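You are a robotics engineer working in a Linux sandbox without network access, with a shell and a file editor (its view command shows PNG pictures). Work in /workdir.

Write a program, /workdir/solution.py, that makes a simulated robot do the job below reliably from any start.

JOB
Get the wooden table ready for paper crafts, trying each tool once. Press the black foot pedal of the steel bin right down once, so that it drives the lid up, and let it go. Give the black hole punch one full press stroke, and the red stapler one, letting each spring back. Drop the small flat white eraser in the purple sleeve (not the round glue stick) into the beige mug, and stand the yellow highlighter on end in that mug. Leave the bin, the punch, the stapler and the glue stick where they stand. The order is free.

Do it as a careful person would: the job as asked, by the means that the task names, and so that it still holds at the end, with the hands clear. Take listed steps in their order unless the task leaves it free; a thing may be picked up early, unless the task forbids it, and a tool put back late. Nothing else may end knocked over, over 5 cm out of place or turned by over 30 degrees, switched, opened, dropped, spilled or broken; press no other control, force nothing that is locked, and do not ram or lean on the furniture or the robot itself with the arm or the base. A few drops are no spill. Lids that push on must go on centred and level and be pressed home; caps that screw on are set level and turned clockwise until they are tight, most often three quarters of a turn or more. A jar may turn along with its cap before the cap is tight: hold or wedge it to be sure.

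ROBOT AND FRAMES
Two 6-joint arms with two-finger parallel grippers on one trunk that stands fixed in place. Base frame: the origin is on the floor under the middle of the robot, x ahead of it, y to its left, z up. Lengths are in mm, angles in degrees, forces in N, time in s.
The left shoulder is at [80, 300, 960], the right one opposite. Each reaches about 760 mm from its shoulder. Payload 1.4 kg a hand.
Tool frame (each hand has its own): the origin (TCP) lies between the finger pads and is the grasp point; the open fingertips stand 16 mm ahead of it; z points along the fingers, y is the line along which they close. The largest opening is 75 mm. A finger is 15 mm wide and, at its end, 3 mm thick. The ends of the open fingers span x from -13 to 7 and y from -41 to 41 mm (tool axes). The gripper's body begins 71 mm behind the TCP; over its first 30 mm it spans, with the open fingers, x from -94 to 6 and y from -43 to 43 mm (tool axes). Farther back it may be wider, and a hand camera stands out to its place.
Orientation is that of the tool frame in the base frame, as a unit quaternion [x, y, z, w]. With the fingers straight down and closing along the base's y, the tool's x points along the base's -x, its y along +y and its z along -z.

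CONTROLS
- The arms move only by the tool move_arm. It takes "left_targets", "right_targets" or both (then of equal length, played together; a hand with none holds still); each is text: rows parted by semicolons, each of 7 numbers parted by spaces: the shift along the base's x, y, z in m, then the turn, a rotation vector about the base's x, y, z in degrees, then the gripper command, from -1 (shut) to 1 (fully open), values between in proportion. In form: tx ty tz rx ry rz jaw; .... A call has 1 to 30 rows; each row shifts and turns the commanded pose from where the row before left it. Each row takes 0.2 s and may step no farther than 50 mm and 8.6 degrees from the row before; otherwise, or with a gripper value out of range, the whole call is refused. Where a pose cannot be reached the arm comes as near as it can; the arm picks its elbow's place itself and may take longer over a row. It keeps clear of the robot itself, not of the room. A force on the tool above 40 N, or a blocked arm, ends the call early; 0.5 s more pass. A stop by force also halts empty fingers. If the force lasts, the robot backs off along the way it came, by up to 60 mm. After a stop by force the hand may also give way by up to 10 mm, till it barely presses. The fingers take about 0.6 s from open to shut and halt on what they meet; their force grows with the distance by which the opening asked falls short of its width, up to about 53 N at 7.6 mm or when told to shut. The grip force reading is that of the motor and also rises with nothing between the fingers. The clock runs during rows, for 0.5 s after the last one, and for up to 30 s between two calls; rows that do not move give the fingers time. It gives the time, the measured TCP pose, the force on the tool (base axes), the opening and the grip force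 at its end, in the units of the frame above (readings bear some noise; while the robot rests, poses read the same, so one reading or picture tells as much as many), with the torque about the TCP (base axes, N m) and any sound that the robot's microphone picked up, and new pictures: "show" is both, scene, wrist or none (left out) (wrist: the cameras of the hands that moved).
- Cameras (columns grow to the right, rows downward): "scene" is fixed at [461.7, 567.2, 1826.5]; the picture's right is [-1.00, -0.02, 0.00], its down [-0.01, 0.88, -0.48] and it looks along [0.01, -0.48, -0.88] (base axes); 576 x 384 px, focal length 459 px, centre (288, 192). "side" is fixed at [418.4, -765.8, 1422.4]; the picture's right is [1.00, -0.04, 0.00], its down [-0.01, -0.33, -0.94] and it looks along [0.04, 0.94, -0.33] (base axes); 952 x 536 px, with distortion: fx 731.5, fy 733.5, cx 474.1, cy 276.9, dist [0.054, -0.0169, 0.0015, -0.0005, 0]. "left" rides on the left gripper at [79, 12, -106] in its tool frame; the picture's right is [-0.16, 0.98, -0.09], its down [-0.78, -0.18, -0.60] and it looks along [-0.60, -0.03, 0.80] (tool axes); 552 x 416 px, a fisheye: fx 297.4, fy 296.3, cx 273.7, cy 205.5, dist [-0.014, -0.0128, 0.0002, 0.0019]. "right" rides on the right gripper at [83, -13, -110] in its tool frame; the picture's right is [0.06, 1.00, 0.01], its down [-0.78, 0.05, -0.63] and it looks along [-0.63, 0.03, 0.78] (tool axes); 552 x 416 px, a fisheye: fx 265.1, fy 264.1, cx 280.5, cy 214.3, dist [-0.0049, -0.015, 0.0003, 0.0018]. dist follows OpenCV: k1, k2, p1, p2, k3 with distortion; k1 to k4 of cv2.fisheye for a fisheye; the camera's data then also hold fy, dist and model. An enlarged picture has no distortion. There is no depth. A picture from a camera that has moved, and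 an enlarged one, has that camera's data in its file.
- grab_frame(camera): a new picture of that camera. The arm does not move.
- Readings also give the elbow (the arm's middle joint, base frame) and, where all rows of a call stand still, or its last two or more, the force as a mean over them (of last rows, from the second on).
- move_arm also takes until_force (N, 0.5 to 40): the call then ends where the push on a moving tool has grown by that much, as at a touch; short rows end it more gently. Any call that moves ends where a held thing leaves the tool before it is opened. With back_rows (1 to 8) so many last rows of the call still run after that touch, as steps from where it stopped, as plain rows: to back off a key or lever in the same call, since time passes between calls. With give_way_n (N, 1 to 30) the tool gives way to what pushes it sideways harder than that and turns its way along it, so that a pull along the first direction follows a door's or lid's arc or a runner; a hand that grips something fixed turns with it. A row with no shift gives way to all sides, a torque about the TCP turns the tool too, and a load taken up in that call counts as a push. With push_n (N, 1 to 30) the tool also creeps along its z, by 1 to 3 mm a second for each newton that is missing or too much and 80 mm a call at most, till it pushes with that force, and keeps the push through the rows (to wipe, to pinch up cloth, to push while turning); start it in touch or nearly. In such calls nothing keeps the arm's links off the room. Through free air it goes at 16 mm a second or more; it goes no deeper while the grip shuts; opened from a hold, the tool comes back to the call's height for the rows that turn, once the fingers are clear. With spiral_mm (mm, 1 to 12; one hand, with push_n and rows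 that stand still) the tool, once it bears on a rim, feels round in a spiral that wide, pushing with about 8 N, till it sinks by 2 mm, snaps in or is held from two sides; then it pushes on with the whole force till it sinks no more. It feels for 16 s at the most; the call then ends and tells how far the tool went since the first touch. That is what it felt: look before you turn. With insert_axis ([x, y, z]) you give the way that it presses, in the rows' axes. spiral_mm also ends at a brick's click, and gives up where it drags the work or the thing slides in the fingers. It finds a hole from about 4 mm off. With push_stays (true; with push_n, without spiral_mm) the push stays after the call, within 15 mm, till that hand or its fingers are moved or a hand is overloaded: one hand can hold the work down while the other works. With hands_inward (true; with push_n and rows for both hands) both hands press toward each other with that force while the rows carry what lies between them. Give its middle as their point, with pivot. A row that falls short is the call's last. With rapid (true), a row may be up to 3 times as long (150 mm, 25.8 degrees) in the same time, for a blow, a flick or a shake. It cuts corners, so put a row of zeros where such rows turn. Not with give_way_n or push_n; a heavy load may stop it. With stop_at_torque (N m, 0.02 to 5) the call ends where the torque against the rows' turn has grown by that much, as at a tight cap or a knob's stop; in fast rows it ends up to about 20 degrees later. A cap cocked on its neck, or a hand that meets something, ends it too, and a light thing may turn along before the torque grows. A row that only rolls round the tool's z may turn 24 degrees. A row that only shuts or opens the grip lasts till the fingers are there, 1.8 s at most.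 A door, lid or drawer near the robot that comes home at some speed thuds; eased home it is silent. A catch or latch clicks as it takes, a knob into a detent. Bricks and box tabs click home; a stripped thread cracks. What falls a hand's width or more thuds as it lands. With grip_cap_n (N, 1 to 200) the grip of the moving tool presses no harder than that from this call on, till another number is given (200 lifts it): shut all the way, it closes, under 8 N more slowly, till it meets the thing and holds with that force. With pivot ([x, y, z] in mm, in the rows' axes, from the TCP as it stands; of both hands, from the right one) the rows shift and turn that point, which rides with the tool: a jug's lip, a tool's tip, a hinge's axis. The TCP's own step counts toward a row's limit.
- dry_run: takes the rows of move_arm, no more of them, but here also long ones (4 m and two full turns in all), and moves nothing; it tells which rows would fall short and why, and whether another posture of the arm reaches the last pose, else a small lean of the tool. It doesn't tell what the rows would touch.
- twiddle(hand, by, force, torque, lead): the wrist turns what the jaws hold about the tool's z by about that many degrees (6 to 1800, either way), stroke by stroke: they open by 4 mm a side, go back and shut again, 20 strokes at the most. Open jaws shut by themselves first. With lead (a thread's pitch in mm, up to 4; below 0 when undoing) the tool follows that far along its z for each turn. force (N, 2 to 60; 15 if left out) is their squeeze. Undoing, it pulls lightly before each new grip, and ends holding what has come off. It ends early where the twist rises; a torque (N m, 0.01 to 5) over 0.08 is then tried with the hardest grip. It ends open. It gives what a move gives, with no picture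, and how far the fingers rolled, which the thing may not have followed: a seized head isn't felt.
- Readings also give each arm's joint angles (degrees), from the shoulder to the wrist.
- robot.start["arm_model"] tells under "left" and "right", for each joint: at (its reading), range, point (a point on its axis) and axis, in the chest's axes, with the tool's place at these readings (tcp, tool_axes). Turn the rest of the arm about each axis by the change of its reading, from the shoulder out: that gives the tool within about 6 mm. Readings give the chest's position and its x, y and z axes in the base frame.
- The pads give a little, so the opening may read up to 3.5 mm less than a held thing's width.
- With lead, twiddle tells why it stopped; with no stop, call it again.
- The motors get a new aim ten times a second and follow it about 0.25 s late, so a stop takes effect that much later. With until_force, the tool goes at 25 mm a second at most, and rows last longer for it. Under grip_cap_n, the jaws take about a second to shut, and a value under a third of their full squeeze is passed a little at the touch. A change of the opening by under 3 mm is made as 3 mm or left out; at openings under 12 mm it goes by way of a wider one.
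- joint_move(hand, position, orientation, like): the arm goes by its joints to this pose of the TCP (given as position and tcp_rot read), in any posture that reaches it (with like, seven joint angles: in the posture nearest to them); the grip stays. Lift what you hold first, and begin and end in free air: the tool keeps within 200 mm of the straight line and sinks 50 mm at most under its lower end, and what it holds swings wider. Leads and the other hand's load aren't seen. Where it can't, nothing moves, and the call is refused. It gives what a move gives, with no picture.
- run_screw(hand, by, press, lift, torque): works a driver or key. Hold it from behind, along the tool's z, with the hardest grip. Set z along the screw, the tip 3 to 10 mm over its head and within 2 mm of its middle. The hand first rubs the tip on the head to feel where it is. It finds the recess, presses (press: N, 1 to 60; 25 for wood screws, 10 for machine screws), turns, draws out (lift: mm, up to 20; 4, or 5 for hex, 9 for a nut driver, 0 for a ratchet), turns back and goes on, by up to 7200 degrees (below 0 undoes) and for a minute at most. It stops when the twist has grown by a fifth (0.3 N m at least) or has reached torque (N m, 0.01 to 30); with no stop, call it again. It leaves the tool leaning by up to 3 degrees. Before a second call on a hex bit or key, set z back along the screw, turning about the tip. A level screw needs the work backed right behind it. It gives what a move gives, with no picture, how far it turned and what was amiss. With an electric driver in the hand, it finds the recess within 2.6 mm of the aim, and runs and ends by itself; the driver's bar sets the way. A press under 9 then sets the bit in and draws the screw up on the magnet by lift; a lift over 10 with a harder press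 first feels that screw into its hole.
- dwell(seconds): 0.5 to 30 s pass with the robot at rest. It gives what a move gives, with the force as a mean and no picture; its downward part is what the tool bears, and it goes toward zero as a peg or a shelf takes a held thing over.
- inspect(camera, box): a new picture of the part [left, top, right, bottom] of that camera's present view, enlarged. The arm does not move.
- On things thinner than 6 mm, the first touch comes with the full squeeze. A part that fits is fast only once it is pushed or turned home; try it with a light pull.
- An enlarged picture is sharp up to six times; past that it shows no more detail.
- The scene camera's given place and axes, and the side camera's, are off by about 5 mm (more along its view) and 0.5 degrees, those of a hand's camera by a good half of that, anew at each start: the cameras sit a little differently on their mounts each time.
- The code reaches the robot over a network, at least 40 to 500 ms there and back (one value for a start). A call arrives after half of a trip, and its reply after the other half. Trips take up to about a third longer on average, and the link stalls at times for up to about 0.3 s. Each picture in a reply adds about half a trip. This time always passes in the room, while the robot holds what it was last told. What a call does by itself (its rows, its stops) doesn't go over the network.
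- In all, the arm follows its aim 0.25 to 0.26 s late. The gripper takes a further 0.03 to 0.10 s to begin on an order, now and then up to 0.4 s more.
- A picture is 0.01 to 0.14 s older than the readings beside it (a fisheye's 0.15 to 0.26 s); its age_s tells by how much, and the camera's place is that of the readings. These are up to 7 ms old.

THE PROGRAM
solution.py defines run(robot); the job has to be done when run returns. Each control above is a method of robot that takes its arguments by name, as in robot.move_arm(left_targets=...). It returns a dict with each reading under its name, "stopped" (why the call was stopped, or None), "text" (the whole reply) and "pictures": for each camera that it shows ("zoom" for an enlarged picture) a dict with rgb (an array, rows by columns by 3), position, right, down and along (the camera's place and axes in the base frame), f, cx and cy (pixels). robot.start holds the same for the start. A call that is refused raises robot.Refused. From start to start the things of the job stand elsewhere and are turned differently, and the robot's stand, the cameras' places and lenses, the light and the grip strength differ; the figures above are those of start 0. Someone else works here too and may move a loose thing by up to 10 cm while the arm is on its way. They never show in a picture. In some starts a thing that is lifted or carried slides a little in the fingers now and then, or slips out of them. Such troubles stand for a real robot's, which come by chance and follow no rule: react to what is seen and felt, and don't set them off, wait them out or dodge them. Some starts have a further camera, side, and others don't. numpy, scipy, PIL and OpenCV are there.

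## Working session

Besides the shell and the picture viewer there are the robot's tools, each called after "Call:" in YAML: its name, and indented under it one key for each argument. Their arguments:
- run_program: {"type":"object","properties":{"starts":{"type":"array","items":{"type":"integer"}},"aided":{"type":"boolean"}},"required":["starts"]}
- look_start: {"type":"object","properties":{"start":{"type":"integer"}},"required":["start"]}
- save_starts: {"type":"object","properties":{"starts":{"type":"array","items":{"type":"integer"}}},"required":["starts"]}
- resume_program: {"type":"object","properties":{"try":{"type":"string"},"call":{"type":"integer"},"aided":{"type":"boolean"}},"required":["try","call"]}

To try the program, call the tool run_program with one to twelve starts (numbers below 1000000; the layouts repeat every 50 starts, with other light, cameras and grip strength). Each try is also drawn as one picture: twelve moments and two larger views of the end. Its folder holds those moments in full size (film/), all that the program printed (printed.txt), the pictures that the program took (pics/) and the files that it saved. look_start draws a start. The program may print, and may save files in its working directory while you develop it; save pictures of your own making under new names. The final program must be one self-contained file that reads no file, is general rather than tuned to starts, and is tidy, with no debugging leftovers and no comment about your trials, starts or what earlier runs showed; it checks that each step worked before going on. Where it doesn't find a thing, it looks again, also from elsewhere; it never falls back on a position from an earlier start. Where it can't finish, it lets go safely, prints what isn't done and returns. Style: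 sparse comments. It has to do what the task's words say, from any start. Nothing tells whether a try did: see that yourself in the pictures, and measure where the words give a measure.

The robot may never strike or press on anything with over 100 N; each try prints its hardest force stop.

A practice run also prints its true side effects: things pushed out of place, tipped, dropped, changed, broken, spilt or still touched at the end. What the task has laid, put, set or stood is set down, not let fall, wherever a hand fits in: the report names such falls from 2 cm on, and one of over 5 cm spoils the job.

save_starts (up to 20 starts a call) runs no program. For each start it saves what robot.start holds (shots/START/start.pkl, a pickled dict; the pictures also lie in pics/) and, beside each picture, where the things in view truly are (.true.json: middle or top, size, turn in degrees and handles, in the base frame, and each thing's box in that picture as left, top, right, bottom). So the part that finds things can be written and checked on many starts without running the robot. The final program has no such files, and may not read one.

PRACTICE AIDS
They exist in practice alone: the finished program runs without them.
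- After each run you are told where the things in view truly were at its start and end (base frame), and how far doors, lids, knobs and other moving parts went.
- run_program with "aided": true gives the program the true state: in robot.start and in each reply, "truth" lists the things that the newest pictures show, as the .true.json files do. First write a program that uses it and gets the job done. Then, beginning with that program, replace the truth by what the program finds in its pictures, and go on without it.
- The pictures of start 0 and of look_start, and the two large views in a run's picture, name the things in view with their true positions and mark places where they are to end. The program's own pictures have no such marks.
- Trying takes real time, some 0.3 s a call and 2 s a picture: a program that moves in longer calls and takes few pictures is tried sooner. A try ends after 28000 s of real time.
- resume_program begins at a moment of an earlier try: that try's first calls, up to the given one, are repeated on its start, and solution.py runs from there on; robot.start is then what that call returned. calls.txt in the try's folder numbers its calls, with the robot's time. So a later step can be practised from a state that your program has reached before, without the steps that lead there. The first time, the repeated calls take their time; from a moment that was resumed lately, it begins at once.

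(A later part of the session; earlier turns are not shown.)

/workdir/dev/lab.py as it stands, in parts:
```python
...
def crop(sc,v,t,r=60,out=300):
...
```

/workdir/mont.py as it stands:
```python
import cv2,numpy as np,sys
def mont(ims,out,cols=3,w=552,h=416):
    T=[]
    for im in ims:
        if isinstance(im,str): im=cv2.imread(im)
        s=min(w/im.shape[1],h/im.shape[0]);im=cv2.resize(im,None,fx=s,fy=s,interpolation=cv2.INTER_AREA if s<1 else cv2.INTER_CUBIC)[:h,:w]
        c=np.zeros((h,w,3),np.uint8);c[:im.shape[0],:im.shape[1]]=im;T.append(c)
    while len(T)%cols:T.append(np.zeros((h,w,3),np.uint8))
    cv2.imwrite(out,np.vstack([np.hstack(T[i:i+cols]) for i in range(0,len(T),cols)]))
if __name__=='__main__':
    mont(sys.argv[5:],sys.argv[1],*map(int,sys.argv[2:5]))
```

Call:
run_program:
  starts: [350,353,356,359,362,365,368,372,375,379,383,387]

```text
start 350: the program ran to its end; ended at 237 s after 141 calls; force stops 0; side effects: none; picture: runs/034_start350/film.png
truly, at the start (base frame, mm): trash can pedal middle [644.0, -54.0, 939.0], turned to -0.0 degrees (shut 0.0, open 6.0); hole punch lever middle [677.0, 106.0, 954.0], turned to -0.0 degrees (shut 0.0, open 16.0); stapler arm middle [541.0, 18.0, 943.0], turned to -0.0 degrees (shut 0.0, open 9.0); eraser middle [484.0, 173.0, 906.0], turned -16.0 degrees; cart mug top [611.0, 245.0, 905.0], turned -121.0 degrees; highlighter middle [487.0, 368.0, 909.0], turned -131.0 degrees; mug middle [601.0, 229.0, 950.0], turned -121.0 degrees; stapler middle [541.0, 19.0, 917.0], turned -103.0 degrees; hole punch middle [683.0, 98.0, 918.0], turned -144.0 degrees
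truly, at the end (base frame, mm): trash can pedal middle [643.0, -54.0, 939.0], turned to -0.0 degrees (shut 0.0, open 6.0); hole punch lever middle [677.0, 106.0, 954.0], turned to -0.0 degrees (shut 0.0, open 16.0); stapler arm middle [541.0, 18.0, 943.0], turned to -0.0 degrees (shut 0.0, open 9.0); eraser middle [620.0, 245.0, 911.0], turned -7.0 degrees; cart mug top [611.0, 245.0, 905.0], turned -121.0 degrees; highlighter middle [607.0, 221.0, 966.0], turned -11.0 degrees; mug middle [601.0, 229.0, 950.0], turned -121.0 degrees; stapler middle [541.0, 19.0, 917.0], turned -103.0 degrees
truly, parts that move: trash can pedal turns from 0 (shut) to 6 (open) degrees: -0 at the start, -0 to 6.5 on the way, -0 at the end; hole punch lever turns from 0 (shut) to 16 (open) degrees: -0 at the start, -0 to 16 on the way, -0 at the end; stapler arm turns from 0 (shut) to 9 (open) degrees: -0 at the start, -0 to 9 on the way, -0 at the end; trash can lid turns from 0 (shut) to 94 (open) degrees: -0 at the start, -0 to 26.3 on the way, -0 at the end
Done.

start 353: the program ran to its end; ended at 220 s after 133 calls; force stops 0; side effects: none; picture: runs/034_start353/film.png
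truly, at the start (base frame, mm): trash can pedal middle [626.0, -131.0, 930.0], turned to -0.0 degrees (shut 0.0, open 6.0); hole punch lever middle [712.0, 115.0, 944.0], turned to -0.0 degrees (shut 0.0, open 16.0); stapler arm middle [571.0, 41.0, 930.0], turned to -0.0 degrees (shut 0.0, open 9.0); eraser middle [507.0, 141.0, 896.0], turned -117.0 degrees; cart mug top [594.0, 285.0, 896.0], turned -47.0 degrees; highlighter middle [539.0, 432.0, 899.0], turned 63.0 degrees; mug middle [606.0, 272.0, 941.0], turned -47.0 degrees; stapler middle [571.0, 42.0, 906.0], turned -87.0 degrees; hole punch middle [717.0, 123.0, 908.0], turned -30.0 degrees; trash can middle [775.0, -120.0, 1063.0], turned -85.0 degrees
truly, at the end (base frame, mm): trash can pedal middle [626.0, -131.0, 930.0], turned to -0.0 degrees (shut 0.0, open 6.0); hole punch lever middle [712.0, 115.0, 944.0], turned to -0.0 degrees (shut 0.0, open 16.0); stapler arm middle [571.0, 41.0, 930.0], turned to -0.0 degrees (shut 0.0, open 9.0); eraser middle [602.0, 285.0, 901.0], turned 155.0 degrees; cart mug top [594.0, 285.0, 896.0], turned -47.0 degrees; highlighter middle [589.0, 267.0, 957.0], turned -2.0 degrees; mug middle [606.0, 272.0, 941.0], turned -47.0 degrees; stapler middle [571.0, 42.0, 906.0], turned -86.0 degrees
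truly, parts that move: trash can pedal turns from 0 (shut) to 6 (open) degrees: -0 at the start, -0 to 6.5 on the way, -0 at the end; hole punch lever turns from 0 (shut) to 16 (open) degrees: -0 at the start, -0 to 16 on the way, -0 at the end; stapler arm turns from 0 (shut) to 9 (open) degrees: -0 at the start, -0 to 9 on the way, -0 at the end; trash can lid turns from 0 (shut) to 94 (open) degrees: -0 at the start, -0 to 23 on the way, -0 at the end
Done.

start 356: the program ran to its end; ended at 210 s after 142 calls; force stops 0; side effects: none; picture: runs/034_start356/film.png
truly, at the start (base frame, mm): trash can pedal middle [662.0, -318.0, 932.0], turned to -0.0 degrees (shut 0.0, open 6.0); hole punch lever middle [724.0, 61.0, 950.0], turned to -0.0 degrees (shut 0.0, open 16.0); stapler arm middle [573.0, -10.0, 933.0], turned to -0.0 degrees (shut 0.0, open 9.0); eraser middle [534.0, 152.0, 898.0], turned 156.0 degrees; cart mug top [636.0, 197.0, 898.0], turned -4.0 degrees; highlighter middle [550.0, 285.0, 901.0], turned 62.0 degrees; mug middle [655.0, 196.0, 943.0], turned -4.0 degrees; stapler middle [572.0, -9.0, 908.0], turned -52.0 degrees; trash can middle [771.0, -215.0, 1065.0], turned -47.0 degrees; hole punch middle [729.0, 70.0, 911.0], turned -30.0 degrees
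truly, at the end (base frame, mm): trash can pedal middle [662.0, -318.0, 932.0], turned to -0.0 degrees (shut 0.0, open 6.0); hole punch lever middle [724.0, 61.0, 950.0], turned to -0.0 degrees (shut 0.0, open 16.0); stapler arm middle [573.0, -10.0, 933.0], turned to -0.0 degrees (shut 0.0, open 9.0); eraser middle [636.0, 198.0, 903.0], turned 172.0 degrees; cart mug top [636.0, 197.0, 898.0], turned -4.0 degrees; highlighter middle [645.0, 219.0, 959.0], turned 25.0 degrees; mug middle [655.0, 196.0, 943.0], turned -4.0 degrees; stapler middle [572.0, -9.0, 908.0], turned -52.0 degrees
truly, parts that move: trash can pedal turns from 0 (shut) to 6 (open) degrees: -0 at the start, -0 to 6.5 on the way, -0 at the end; hole punch lever turns from 0 (shut) to 16 (open) degrees: -0 at the start, -0 to 16 on the way, -0 at the end; stapler arm turns from 0 (shut) to 9 (open) degrees: -0 at the start, -0 to 9 on the way, -0 at the end; trash can lid turns from 0 (shut) to 94 (open) degrees: -0 at the start, -0 to 18.8 on the way, -0 at the end
Done.

start 359: the program ran to its end; ended at 228 s after 150 calls; force stops 0; side effects: none; picture: runs/034_start359/film.png
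truly, at the start (base frame, mm): trash can pedal middle [590.0, -171.0, 942.0], turned to -0.0 degrees (shut 0.0, open 6.0); hole punch lever middle [682.0, 57.0, 957.0], turned to -0.0 degrees (shut 0.0, open 16.0); stapler arm middle [549.0, -15.0, 947.0], turned to -0.0 degrees (shut 0.0, open 9.0); eraser middle [466.0, 107.0, 909.0], turned 47.0 degrees; cart mug top [606.0, 246.0, 908.0], turned 66.0 degrees; highlighter middle [563.0, 356.0, 912.0], turned -125.0 degrees; mug middle [613.0, 263.0, 953.0], turned 66.0 degrees; stapler middle [548.0, -14.0, 920.0], turned -63.0 degrees
truly, at the end (base frame, mm): trash can pedal middle [590.0, -171.0, 942.0], turned to -0.0 degrees (shut 0.0, open 6.0); hole punch lever middle [682.0, 57.0, 957.0], turned to -0.0 degrees (shut 0.0, open 16.0); stapler arm middle [549.0, -15.0, 947.0], turned to -0.0 degrees (shut 0.0, open 9.0); eraser middle [610.0, 249.0, 914.0], turned -38.0 degrees; cart mug top [606.0, 246.0, 908.0], turned 66.0 degrees; highlighter middle [591.0, 237.0, 969.0], turned 1.0 degrees; mug middle [613.0, 263.0, 953.0], turned 66.0 degrees; stapler middle [548.0, -14.0, 920.0], turned -63.0 degrees
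truly, parts that move: trash can pedal turns from 0 (shut) to 6 (open) degrees: -0 at the start, -0 to 6.5 on the way, -0 at the end; hole punch lever turns from 0 (shut) to 16 (open) degrees: -0 at the start, -0 to 16 on the way, -0 at the end; stapler arm turns from 0 (shut) to 9 (open) degrees: -0 at the start, -0 to 9 on the way, -0 at the end; trash can lid turns from 0 (shut) to 94 (open) degrees: -0 at the start, -0 to 20.1 on the way, -0 at the end
Done.

start 362: the program ran to its end; ended at 236 s after 158 calls; force stops 0; side effects: none; picture: runs/034_start362/film.png
truly, at the start (base frame, mm): trash can pedal middle [618.0, 372.0, 945.0], turned to -0.0 degrees (shut 0.0, open 6.0); hole punch lever middle [423.0, 691.0, 962.0], turned to -0.0 degrees (shut 0.0, open 16.0); stapler arm middle [366.0, 529.0, 946.0], turned to -0.0 degrees (shut 0.0, open 9.0); eraser middle [260.0, 600.0, 911.0], turned -85.0 degrees; highlighter middle [48.0, 852.0, 914.0], turned 14.0 degrees; stapler middle [364.0, 530.0, 921.0], turned -13.0 degrees; trash can middle [603.0, 522.0, 1078.0], turned 6.0 degrees; hole punch middle [433.0, 693.0, 924.0], turned -79.0 degrees
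truly, at the end (base frame, mm): trash can pedal middle [618.0, 372.0, 945.0], turned to -0.0 degrees (shut 0.0, open 6.0); hole punch lever middle [423.0, 691.0, 962.0], turned to -0.0 degrees (shut 0.0, open 16.0); stapler arm middle [366.0, 529.0, 946.0], turned to -0.0 degrees (shut 0.0, open 9.0); eraser middle [254.0, 810.0, 916.0], turned -133.0 degrees; cart mug top [251.0, 813.0, 911.0], turned 162.0 degrees; highlighter middle [243.0, 832.0, 972.0], turned 96.0 degrees; stapler middle [364.0, 530.0, 921.0], turned -13.0 degrees; trash can middle [603.0, 522.0, 1078.0], turned 6.0 degrees; hole punch middle [433.0, 693.0, 924.0], turned -79.0 degrees; trash can lid middle [603.0, 521.0, 1269.0], turned to -0.0 degrees (shut 0.0, open 94.0)
truly, parts that move: trash can pedal turns from 0 (shut) to 6 (open) degrees: -0 at the start, -0 to 6.5 on the way, -0 at the end; hole punch lever turns from 0 (shut) to 16 (open) degrees: -0 at the start, -0 to 16 on the way, -0 at the end; stapler arm turns from 0 (shut) to 9 (open) degrees: -0 at the start, -0 to 9 on the way, -0 at the end; trash can lid turns from 0 (shut) to 94 (open) degrees: -0 at the start, -0 to 24.5 on the way, -0 at the end
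Done.

start 365: the program ran to its end; ended at 307 s after 180 calls; force stops 0; side effects: none; picture: runs/034_start365/film.png
truly, at the start (base frame, mm): trash can pedal middle [483.0, -360.0, 949.0], turned to -0.0 degrees (shut 0.0, open 6.0); hole punch lever middle [605.0, -33.0, 966.0], turned to -0.0 degrees (shut 0.0, open 16.0); stapler arm middle [443.0, -78.0, 948.0], turned to -0.0 degrees (shut 0.0, open 9.0); eraser middle [496.0, 52.0, 916.0], turned -108.0 degrees; cart mug top [568.0, 118.0, 915.0], turned 38.0 degrees; highlighter middle [535.0, 249.0, 918.0], turned 73.0 degrees; mug middle [582.0, 129.0, 960.0], turned 38.0 degrees; trash can middle [605.0, -274.0, 1082.0], turned -55.0 degrees; stapler middle [443.0, -77.0, 925.0], turned -87.0 degrees; glue stick middle [711.0, 150.0, 959.0], turned 109.0 degrees
truly, at the end (base frame, mm): trash can pedal middle [483.0, -360.0, 949.0], turned to -0.0 degrees (shut 0.0, open 6.0); hole punch lever middle [605.0, -33.0, 966.0], turned to -0.0 degrees (shut 0.0, open 16.0); stapler arm middle [443.0, -78.0, 948.0], turned to -0.0 degrees (shut 0.0, open 9.0); eraser middle [570.0, 114.0, 926.0], turned -13.0 degrees; cart mug top [568.0, 118.0, 915.0], turned 38.0 degrees; highlighter middle [572.0, 132.0, 976.0], turned 51.0 degrees; stapler middle [443.0, -77.0, 925.0], turned -87.0 degrees; trash can middle [605.0, -274.0, 1082.0], turned -55.0 degrees; mug middle [582.0, 129.0, 960.0], turned 38.0 degrees; trash can lid middle [604.0, -274.0, 1273.0], turned to -0.0 degrees (shut 0.0, open 94.0); hole punch middle [613.0, -38.0, 928.0], turned -123.0 degrees
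truly, parts that move: trash can pedal turns from 0 (shut) to 6 (open) degrees: -0 at the start, -0 to 6.5 on the way, -0 at the end; hole punch lever turns from 0 (shut) to 16 (open) degrees: -0 at the start, -0 to 16 on the way, -0 at the end; stapler arm turns from 0 (shut) to 9 (open) degrees: -0 at the start, -0 to 9 on the way, -0 at the end; trash can lid turns from 0 (shut) to 94 (open) degrees: -0 at the start, -0 to 13.2 on the way, -0 at the end
the left arm stopped in row 6 (left hand): the held thing left the tool; the commanded pose is now the measured one
Done.

start 368: the program ran to its end; ended at 233 s after 151 calls; force stops 0; side effects: none; picture: runs/034_start368/film.png
truly, at the start (base frame, mm): trash can pedal middle [484.0, -293.0, 949.0], turned to -0.0 degrees (shut 0.0, open 6.0); hole punch lever middle [608.0, -20.0, 965.0], turned to -0.0 degrees (shut 0.0, open 16.0); stapler arm middle [446.0, -85.0, 949.0], turned to -0.0 degrees (shut 0.0, open 9.0); eraser middle [390.0, 56.0, 916.0], turned 100.0 degrees; cart mug top [541.0, 131.0, 915.0], turned -112.0 degrees; highlighter middle [508.0, 218.0, 918.0], turned 37.0 degrees; mug middle [534.0, 114.0, 960.0], turned -112.0 degrees; stapler middle [446.0, -84.0, 925.0], turned -88.0 degrees; trash can middle [624.0, -239.0, 1082.0], turned -69.0 degrees
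truly, at the end (base frame, mm): trash can pedal middle [484.0, -293.0, 949.0], turned to -0.0 degrees (shut 0.0, open 6.0); hole punch lever middle [608.0, -20.0, 965.0], turned to -0.0 degrees (shut 0.0, open 16.0); stapler arm middle [446.0, -85.0, 949.0], turned to -0.0 degrees (shut 0.0, open 9.0); eraser middle [551.0, 131.0, 921.0], turned 163.0 degrees; cart mug top [541.0, 131.0, 915.0], turned -112.0 degrees; highlighter middle [525.0, 116.0, 976.0], turned 4.0 degrees; stapler middle [446.0, -84.0, 925.0], turned -88.0 degrees; mug middle [534.0, 114.0, 960.0], turned -112.0 degrees; trash can middle [624.0, -239.0, 1082.0], turned -69.0 degrees; trash can lid middle [623.0, -240.0, 1273.0], turned to -0.0 degrees (shut 0.0, open 94.0)
truly, parts that move: trash can pedal turns from 0 (shut) to 6 (open) degrees: -0 at the start, -0 to 6.5 on the way, -0 at the end; hole punch lever turns from 0 (shut) to 16 (open) degrees: -0 at the start, -0 to 16 on the way, -0 at the end; stapler arm turns from 0 (shut) to 9 (open) degrees: -0 at the start, -0 to 9 on the way, -0 at the end; trash can lid turns from 0 (shut) to 94 (open) degrees: -0 at the start, -0 to 31.9 on the way, -0 at the end
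Done.

start 372: the program ran to its end; ended at 362 s after 229 calls; force stops 0; side effects: none; picture: runs/034_start372/film.png
truly, at the start (base frame, mm): trash can pedal middle [551.0, -278.0, 933.0], turned to -0.0 degrees (shut 0.0, open 6.0); hole punch lever middle [737.0, -51.0, 950.0], turned to -0.0 degrees (shut 0.0, open 16.0); stapler arm middle [588.0, -80.0, 938.0], turned to -0.0 degrees (shut 0.0, open 9.0); eraser middle [548.0, 45.0, 900.0], turned 129.0 degrees; cart mug top [618.0, 180.0, 899.0], turned -4.0 degrees; highlighter middle [718.0, 308.0, 903.0], turned -16.0 degrees; mug middle [636.0, 178.0, 944.0], turned -4.0 degrees; stapler middle [589.0, -79.0, 911.0], turned -147.0 degrees; trash can middle [692.0, -330.0, 1066.0], turned -110.0 degrees; hole punch middle [746.0, -47.0, 912.0], turned -71.0 degrees
truly, at the end (base frame, mm): trash can pedal middle [551.0, -278.0, 933.0], turned to -0.0 degrees (shut 0.0, open 6.0); hole punch lever middle [737.0, -51.0, 950.0], turned to -0.0 degrees (shut 0.0, open 16.0); stapler arm middle [588.0, -80.0, 938.0], turned to -0.0 degrees (shut 0.0, open 9.0); eraser middle [617.0, 178.0, 905.0], turned 168.0 degrees; cart mug top [618.0, 180.0, 899.0], turned -4.0 degrees; highlighter middle [604.0, 177.0, 954.0], turned 66.0 degrees; mug middle [636.0, 178.0, 944.0], turned -4.0 degrees; stapler middle [589.0, -79.0, 911.0], turned -147.0 degrees; trash can middle [692.0, -330.0, 1066.0], turned -110.0 degrees
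truly, parts that move: trash can pedal turns from 0 (shut) to 6 (open) degrees: -0 at the start, -0 to 6.5 on the way, -0 at the end; hole punch lever turns from 0 (shut) to 16 (open) degrees: -0 at the start, -0 to 16 on the way, -0 at the end; stapler arm turns from 0 (shut) to 9 (open) degrees: -0 at the start, -0 to 9 on the way, -0 at the end; trash can lid turns from 0 (shut) to 94 (open) degrees: -0 at the start, -0 to 18.4 on the way, -0 at the end
the left arm stopped in row 6 (left hand): the held thing left the tool; the commanded pose is now the measured one
the left arm stopped in row 6 (left hand): the held thing left the tool; the commanded pose is now the measured one
the left arm stopped in row 6 (left hand): the held thing left the tool; the commanded pose is now the measured one
Done.

start 375: the program ran to its end; ended at 263 s after 168 calls; force stops 0; side effects: none; picture: runs/034_start375/film.png
truly, at the start (base frame, mm): trash can pedal middle [620.0, -123.0, 933.0], turned to -0.0 degrees (shut 0.0, open 6.0); hole punch lever middle [626.0, 31.0, 948.0], turned to -0.0 degrees (shut 0.0, open 16.0); stapler arm middle [494.0, -26.0, 938.0], turned to -0.0 degrees (shut 0.0, open 9.0); eraser middle [411.0, 135.0, 900.0], turned -94.0 degrees; cart mug top [537.0, 177.0, 899.0], turned 17.0 degrees; highlighter middle [557.0, 371.0, 902.0], turned 170.0 degrees; mug middle [554.0, 182.0, 944.0], turned 17.0 degrees; stapler middle [494.0, -24.0, 911.0], turned -85.0 degrees; trash can middle [703.0, -248.0, 1066.0], turned -146.0 degrees; hole punch middle [636.0, 29.0, 912.0], turned -102.0 degrees
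truly, at the end (base frame, mm): trash can pedal middle [620.0, -124.0, 933.0], turned to -0.0 degrees (shut 0.0, open 6.0); hole punch lever middle [626.0, 31.0, 948.0], turned to -0.0 degrees (shut 0.0, open 16.0); stapler arm middle [494.0, -26.0, 938.0], turned to -0.0 degrees (shut 0.0, open 9.0); eraser middle [545.0, 171.0, 905.0], turned -16.0 degrees; cart mug top [537.0, 177.0, 899.0], turned 17.0 degrees; highlighter middle [551.0, 194.0, 960.0], turned 49.0 degrees; mug middle [554.0, 182.0, 944.0], turned 17.0 degrees; stapler middle [494.0, -24.0, 911.0], turned -85.0 degrees; trash can middle [703.0, -248.0, 1066.0], turned -146.0 degrees
truly, parts that move: trash can pedal turns from 0 (shut) to 6 (open) degrees: -0 at the start, -0 to 6.5 on the way, -0 at the end; hole punch lever turns from 0 (shut) to 16 (open) degrees: -0 at the start, -0 to 16 on the way, -0 at the end; stapler arm turns from 0 (shut) to 9 (open) degrees: -0 at the start, -0 to 9 on the way, -0 at the end; trash can lid turns from 0 (shut) to 94 (open) degrees: -0 at the start, -0 to 32.3 on the way, -0 at the end
Done.

start 379: the program ran to its end; ended at 324 s after 181 calls; force stops 0; side effects: none; picture: runs/034_start379/film.png
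truly, at the start (base frame, mm): trash can pedal middle [600.0, -344.0, 948.0], turned to -0.0 degrees (shut 0.0, open 6.0); hole punch lever middle [709.0, -78.0, 963.0], turned to -0.0 degrees (shut 0.0, open 16.0); stapler arm middle [560.0, -151.0, 948.0], turned to -0.0 degrees (shut 0.0, open 9.0); eraser middle [516.0, -8.0, 914.0], turned -63.0 degrees; cart mug top [576.0, 154.0, 914.0], turned 148.0 degrees; highlighter middle [673.0, 259.0, 917.0], turned -152.0 degrees; mug middle [561.0, 164.0, 959.0], turned 148.0 degrees; stapler middle [561.0, -150.0, 924.0], turned -105.0 degrees
truly, at the end (base frame, mm): trash can pedal middle [600.0, -344.0, 948.0], turned to -0.0 degrees (shut 0.0, open 6.0); hole punch lever middle [709.0, -78.0, 963.0], turned to -0.0 degrees (shut 0.0, open 16.0); stapler arm middle [560.0, -151.0, 948.0], turned to -0.0 degrees (shut 0.0, open 9.0); eraser middle [577.0, 154.0, 919.0], turned -16.0 degrees; cart mug top [576.0, 154.0, 914.0], turned 148.0 degrees; highlighter middle [577.0, 124.0, 984.0], turned -112.0 degrees; stapler middle [561.0, -150.0, 924.0], turned -105.0 degrees; mug middle [561.0, 164.0, 959.0], turned 148.0 degrees
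truly, parts that move: trash can pedal turns from 0 (shut) to 6 (open) degrees: -0 at the start, -0 to 6.5 on the way, -0 at the end; hole punch lever turns from 0 (shut) to 16 (open) degrees: -0 at the start, -0 to 16 on the way, -0 at the end; stapler arm turns from 0 (shut) to 9 (open) degrees: -0 at the start, -0 to 9 on the way, -0 at the end; trash can lid turns from 0 (shut) to 94 (open) degrees: -0 at the start, -0 to 25.6 on the way, -0 at the end
Done.

start 383: the program ran to its end; ended at 287 s after 138 calls; force stops 0; side effects: none; picture: runs/034_start383/film.png
truly, at the start (base frame, mm): trash can pedal middle [569.0, -222.0, 939.0], turned to -0.0 degrees (shut 0.0, open 6.0); hole punch lever middle [638.0, -1.0, 954.0], turned to -0.0 degrees (shut 0.0, open 16.0); stapler arm middle [495.0, -68.0, 939.0], turned to -0.0 degrees (shut 0.0, open 9.0); eraser middle [435.0, 66.0, 906.0], turned -87.0 degrees; cart mug top [542.0, 220.0, 905.0], turned 43.0 degrees; highlighter middle [489.0, 351.0, 909.0], turned -30.0 degrees; stapler middle [495.0, -67.0, 915.0], turned -97.0 degrees; mug middle [555.0, 233.0, 950.0], turned 43.0 degrees; trash can middle [677.0, -327.0, 1073.0], turned -134.0 degrees; hole punch middle [647.0, 3.0, 918.0], turned -67.0 degrees
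truly, at the end (base frame, mm): trash can pedal middle [569.0, -222.0, 939.0], turned to -0.0 degrees (shut 0.0, open 6.0); hole punch lever middle [638.0, -1.0, 954.0], turned to -0.0 degrees (shut 0.0, open 16.0); stapler arm middle [495.0, -68.0, 939.0], turned to -0.0 degrees (shut 0.0, open 9.0); eraser middle [547.0, 217.0, 911.0], turned 5.0 degrees; cart mug top [542.0, 220.0, 905.0], turned 43.0 degrees; highlighter middle [546.0, 241.0, 966.0], turned -63.0 degrees; mug middle [555.0, 233.0, 950.0], turned 43.0 degrees; stapler middle [495.0, -67.0, 915.0], turned -97.0 degrees; trash can middle [677.0, -327.0, 1073.0], turned -134.0 degrees; trash can lid middle [676.0, -326.0, 1263.0], turned to -0.0 degrees (shut 0.0, open 94.0)
truly, parts that move: trash can pedal turns from 0 (shut) to 6 (open) degrees: -0 at the start, -0 to 6.5 on the way, -0 at the end; hole punch lever turns from 0 (shut) to 16 (open) degrees: -0 at the start, -0 to 16 on the way, -0 at the end; stapler arm turns from 0 (shut) to 9 (open) degrees: -0 at the start, -0 to 9 on the way, -0 at the end; trash can lid turns from 0 (shut) to 94 (open) degrees: -0 at the start, -0 to 27.4 on the way, -0 at the end
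Done.

start 387: the program ran to its end; ended at 331 s after 202 calls; force stops 0; side effects: none; picture: runs/034_start387/film.png
truly, at the start (base frame, mm): trash can pedal middle [560.0, -113.0, 946.0], turned to -0.0 degrees (shut 0.0, open 6.0); hole punch lever middle [696.0, 77.0, 961.0], turned to -0.0 degrees (shut 0.0, open 16.0); stapler arm middle [549.0, 4.0, 951.0], turned to -0.0 degrees (shut 0.0, open 9.0); eraser middle [494.0, 151.0, 913.0], turned 74.0 degrees; highlighter middle [561.0, 421.0, 916.0], turned -150.0 degrees; mug middle [587.0, 256.0, 957.0], turned -66.0 degrees; trash can middle [675.0, -209.0, 1080.0], turned -130.0 degrees; stapler middle [550.0, 5.0, 924.0], turned -142.0 degrees
truly, at the end (base frame, mm): trash can pedal middle [560.0, -113.0, 946.0], turned to -0.0 degrees (shut 0.0, open 6.0); hole punch lever middle [696.0, 77.0, 961.0], turned to -0.0 degrees (shut 0.0, open 16.0); stapler arm middle [549.0, 4.0, 951.0], turned to -0.0 degrees (shut 0.0, open 9.0); eraser middle [579.0, 270.0, 918.0], turned 177.0 degrees; cart mug top [580.0, 273.0, 912.0], turned -66.0 degrees; highlighter middle [576.0, 293.0, 973.0], turned -23.0 degrees; mug middle [587.0, 256.0, 957.0], turned -66.0 degrees; trash can middle [675.0, -209.0, 1080.0], turned -130.0 degrees; stapler middle [550.0, 5.0, 924.0], turned -142.0 degrees
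truly, parts that move: trash can pedal turns from 0 (shut) to 6 (open) degrees: -0 at the start, -0 to 6.5 on the way, -0 at the end; hole punch lever turns from 0 (shut) to 16 (open) degrees: -0 at the start, -0 to 16 on the way, -0 at the end; stapler arm turns from 0 (shut) to 9 (open) degrees: -0 at the start, -0 to 9 on the way, -0 at the end; trash can lid turns from 0 (shut) to 94 (open) degrees: -0 at the start, -0 to 18.5 on the way, -0 at the end
the eraser is not in the hand
the left arm stopped in row 5 (left hand): the held thing left the tool; the commanded pose is now the measured one
Done.
```

View /workdir/runs/034_start379/film.png

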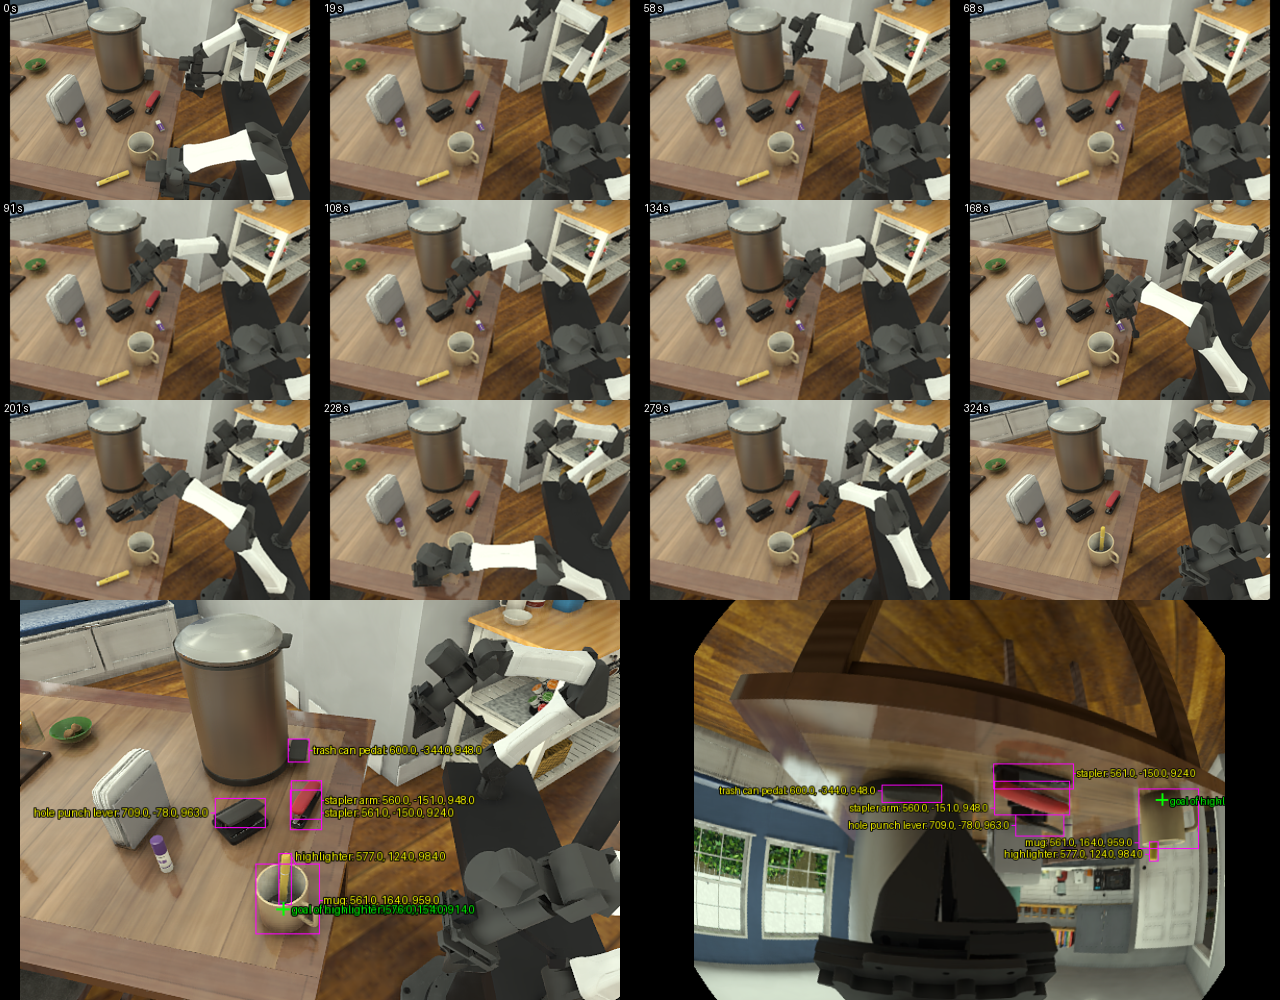

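```bash
cd /workdir && ls runs/034_start379/pics | tail -8; ls runs/034_start372/pics | grep png | tail -60 | tr '\n' ' '; cut -c1-200 runs/034_start372/calls.txt | sed -n 95,229p
```

```text
201_left.json
201_left.png
202_scene.json
202_scene.png
203_side.json
203_side.png
208_left.json
208_left.png
011_right.png 014_right.png 018_right.png 023_left.png 027_left.png 032_right.png 033_scene.png 036_right.png 058_right.png 059_scene.png 063_right.png 064_scene.png 080_right.png 081_scene.png 085_right.png 105_left.png 106_scene.png 110_left.png 116_left.png 117_scene.png 120_left.png 126_left.png 130_left.png 131_scene.png 135_left.png 148_left.png 149_scene.png 150_side.png 153_left.png 154_scene.png 158_left.png 175_left.png 176_scene.png 177_side.png 180_left.png 181_scene.png 187_left.png 197_left.png 198_scene.png 199_side.png 202_left.png 203_scene.png 209_left.png 219_left.png 220_scene.png 221_side.png 224_left.png 225_scene.png 229_left.png 237_left.png 238_scene.png 239_zoom.png 240_zoom.png 243_left.png 244_scene.png 245_zoom.png 246_zoom.png 249_left.png 250_scene.png 255_left.png 95 166.3 s move_arm
96 167.6 s dwell
97 167.8 s grab_frame
98 168.4 s grab_frame
99 170.1 s move_arm
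100 171.2 s move_arm
101 171.4 s grab_frame
102 173.2 s move_arm
103 174.8 s move_arm
104 178.5 s move_arm
105 179.8 s dwell
106 180.0 s grab_frame
107 189.3 s move_arm
108 190.6 s dwell
109 190.8 s grab_frame
110 191.3 s grab_frame
111 193.0 s move_arm
112 194.5 s move_arm
113 195.4 s move_arm
114 195.6 s grab_frame
115 197.4 s move_arm
116 198.3 s move_arm
117 199.2 s move_arm
118 200.1 s move_arm
119 201.0 s move_arm
120 202.7 s move_arm
121 204.9 s move_arm
122 207.2 s move_arm
123 208.3 s move_arm
124 211.1 s move_arm
125 212.6 s dwell
126 212.8 s grab_frame
127 213.3 s grab_frame
128 213.8 s grab_frame
129 221.6 s move_arm
130 222.9 s dwell
131 223.2 s grab_frame
132 223.8 s grab_frame
133 225.7 s move_arm
134 227.4 s move_arm
135 228.3 s move_arm
136 228.6 s grab_frame
137 230.4 s move_arm
138 231.3 s move_arm
139 232.8 s move_arm
140 235.0 s move_arm
141 237.9 s move_arm
142 239.4 s move_arm
143 241.1 s move_arm
144 242.0 s move_arm
145 242.9 s move_arm
146 243.8 s move_arm
147 245.1 s move_arm
148 247.5 s move_arm
149 250.2 s move_arm
150 251.5 s dwell
151 251.7 s grab_frame
152 252.3 s grab_frame
153 252.8 s grab_frame
154 261.4 s move_arm
155 262.8 s dwell
156 263.0 s grab_frame
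157 263.5 s grab_frame
158 265.2 s move_arm
159 266.5 s move_arm
160 267.5 s move_arm
161 268.4 s move_arm
162 269.3 s move_arm
163 269.4 s grab_frame
164 271.7 s move_arm
165 272.6 s move_arm
166 274.1 s move_arm
167 276.2 s move_arm
168 278.5 s move_arm
169 279.6 s move_arm
170 281.4 s move_arm
171 282.7 s dwell
172 282.9 s grab_frame
173 283.4 s grab_frame
174 284.1 s grab_frame
175 287.3 s move_arm
176 288.6 s dwell
177 288.8 s grab_frame
178 289.4 s grab_frame
179 291.1 s move_arm
180 292.9 s move_arm
181 294.0 s move_arm
182 294.9 s move_arm
183 295.9 s move_arm
184 296.1 s grab_frame
185 298.0 s move_arm
186 298.9 s move_arm
187 300.5 s move_arm
188 302.5 s move_arm
189 304.8 s move_arm
190 305.9 s move_arm
191 307.8 s move_arm
192 309.1 s dwell
193 309.3 s grab_frame
194 309.9 s grab_frame
195 310.5 s grab_frame
196 314.0 s move_arm
197 315.3 s dwell
198 315.5 s grab_frame
199 316.1 s grab_frame
200 317.9 s move_arm
201 319.6 s move_arm
202 320.6 s move_arm
203 320.8 s grab_frame
204 322.9 s move_arm
205 323.8 s move_arm
206 325.3 s move_arm
207 327.4 s move_arm
208 333.2 s move_arm
209 334.5 s dwell
210 334.7 s grab_frame
211 335.4 s grab_frame
212 336.0 s inspect
213 336.4 s inspect
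214 338.6 s move_arm
215 339.9 s dwell
216 340.1 s grab_frame
217 340.7 s grab_frame
218 341.4 s inspect
219 341.8 s inspect
220 345.4 s move_arm
221 346.5 s move_arm
222 346.7 s grab_frame
223 347.1 s grab_frame
224 348.9 s move_arm
225 352.2 s move_arm
226 355.9 s move_arm
227 357.2 s dwell
228 357.4 s grab_frame
229 362.1 s move_arm
```

```bash
cd /workdir && python3 mont.py /tmp/m1.png 3 552 416 runs/034_start379/pics/208_left.png runs/034_start372/pics/158_left.png runs/034_start372/pics/176_scene.png runs/034_start372/pics/187_left.png runs/034_start372/pics/209_left.png runs/034_start372/pics/255_left.png
```

```text
(no output)
```

View /tmp/m1.png

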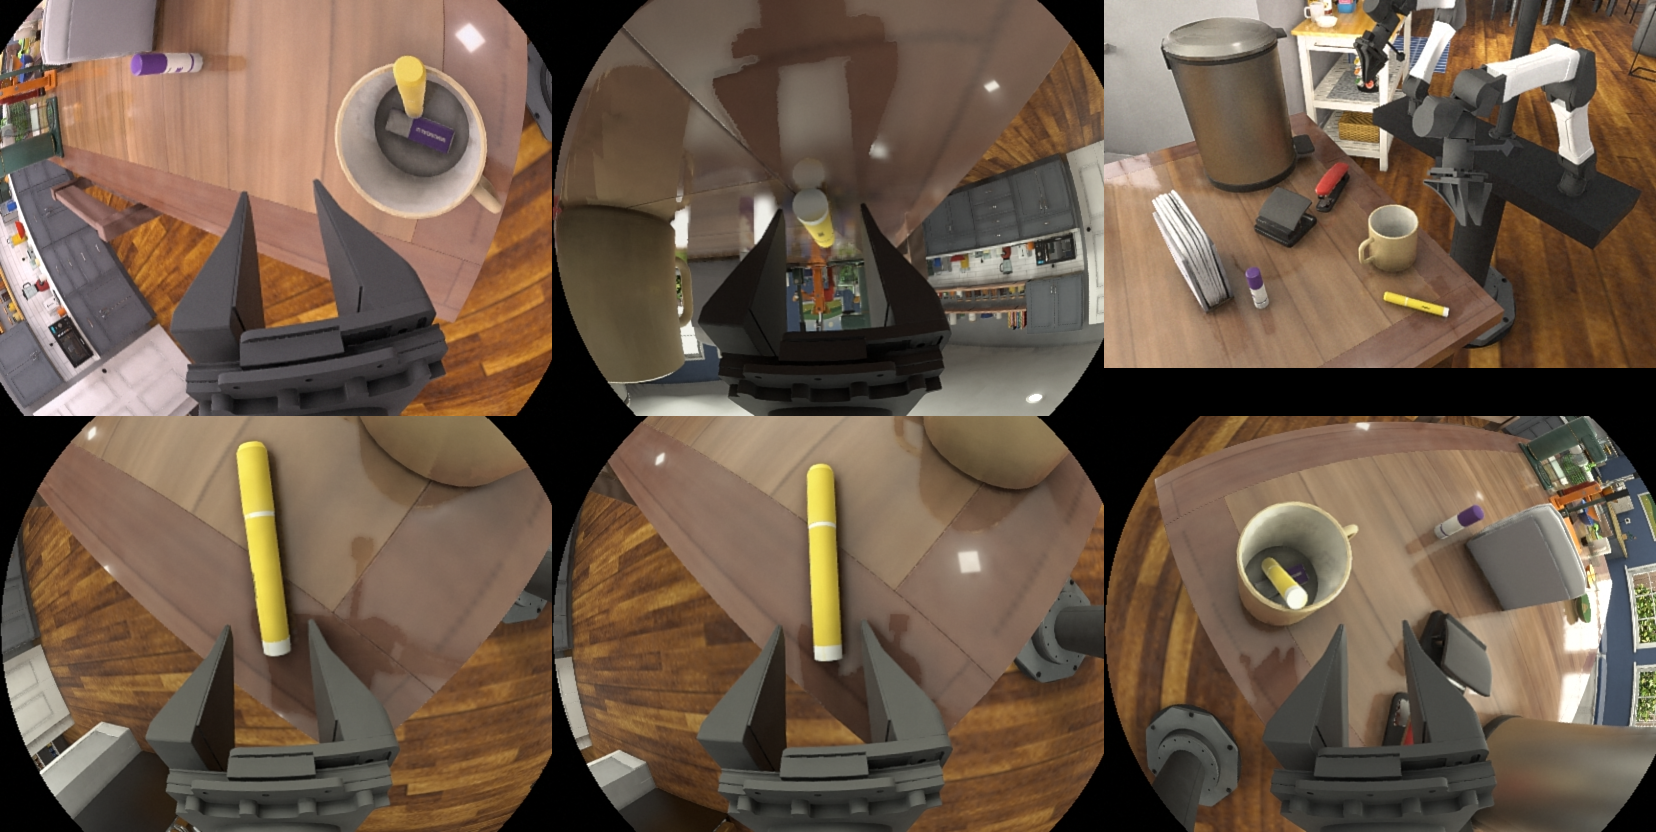

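```bash
cd /workdir && ls runs/034_start350/film; for s in 350 353 356 359 362 365; do echo $s $(sed -n 28,56p runs/034_start$s/calls.txt | awk '{print $1":"$2":"substr($4,1,1)}' | tr '\n' ' '); done; python3 - <<'E'
import glob
from PIL import Image
runs=sorted(glob.glob('/workdir/runs/034_*'))
W=Image.new('RGB',(320*6,200*6))
for k,r in enumerate(runs):
    im=Image.open(r+'/film.png')
    for j,i in enumerate((2,3,4)):
        W.paste(im.crop((320*(i%4),200*(i//4),320*(i%4+1),200*(i//4+1))),(320*(3*(k%2)+j),200*(k//2)))
W.save('/tmp/m2.png')
E
```

```text
00_0s.png
01_13s.png
02_34s.png
03_69s.png
04_90s.png
05_103s.png
06_120s.png
07_142s.png
08_164s.png
09_192s.png
10_215s.png
11_237s.png
350 28:59.4:m 29:60.6:m 30:60.8:g 31:61.9:m 32:63.3:m 33:64.5:m 34:65.7:m 35:66.8:m 36:68.0:m 37:69.2:m 38:70.3:m 39:71.7:m 40:73.3:m 41:75.8:m 42:77.7:d 43:83.0:m 44:87.2:m 45:90.2:m 46:91.6:d 47:91.8:g 48:92.4:g 49:94.4:m 50:95.6:m 51:96.7:m 52:97.7:m 53:98.0:g 54:99.3:m 55:100.6:m 56:101.8:m
353 28:55.3:m 29:56.4:m 30:57.2:m 31:57.4:g 32:58.5:m 33:59.9:m 34:61.0:m 35:62.1:m 36:63.3:m 37:64.5:m 38:65.5:m 39:66.6:m 40:67.8:m 41:69.3:m 42:71.6:m 43:73.2:d 44:78.3:m 45:82.7:m 46:85.8:m 47:87.0:d 48:87.2:g 49:87.6:g 50:89.4:m 51:90.5:m 52:91.4:m 53:92.3:m 54:92.4:g 55:93.6:m 56:95.0:m
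356 28:51.7:m 29:52.6:m 30:53.4:m 31:54.2:m 32:55.0:m 33:55.1:g 34:56.1:m 35:57.3:m 36:58.3:m 37:59.3:m 38:60.3:m 39:61.3:m 40:62.3:m 41:63.3:m 42:64.6:m 43:66.0:m 44:68.2:m 45:69.8:d 46:74.7:m 47:78.7:m 48:81.9:m 49:83.1:d 50:83.2:g 51:83.5:g 52:85.0:m 53:85.9:m 54:86.7:m 55:87.6:m 56:87.7:g
359 28:55.0:m 29:56.1:m 30:56.2:g 31:57.5:m 32:58.7:m 33:59.7:m 34:60.7:m 35:61.7:m 36:62.8:m 37:63.8:m 38:64.8:m 39:65.8:m 40:67.0:m 41:68.1:m 42:69.9:m 43:71.5:d 44:76.7:m 45:80.8:m 46:83.6:m 47:84.8:d 48:84.9:g 49:85.3:g 50:86.9:m 51:88.0:m 52:88.8:m 53:89.6:m 54:89.7:g 55:90.8:m 56:92.0:m
362 28:54.8:m 29:55.6:m 30:55.7:g 31:56.8:m 32:57.8:m 33:58.8:m 34:59.8:m 35:60.8:m 36:61.8:m 37:62.8:m 38:63.8:m 39:64.8:m 40:66.0:m 41:67.1:m 42:68.1:m 43:69.7:d 44:74.3:m 45:82.8:m 46:84.0:d 47:84.0:g 48:84.4:g 49:86.2:m 50:87.0:m 51:87.2:g 52:88.4:m 53:89.4:m 54:90.4:m 55:91.5:m 56:92.5:m
365 28:56.4:m 29:57.5:m 30:57.7:g 31:59.2:m 32:60.3:m 33:61.2:m 34:62.4:m 35:63.3:m 36:64.3:m 37:65.2:m 38:66.2:m 39:67.3:m 40:68.4:m 41:69.6:m 42:70.5:m 43:72.2:d 44:76.5:m 45:84.5:m 46:85.9:d 47:86.1:g 48:86.6:g 49:88.5:m 50:89.7:m 51:90.6:m 52:91.5:m 53:91.8:g 54:93.0:m 55:94.3:m 56:95.5:m
```

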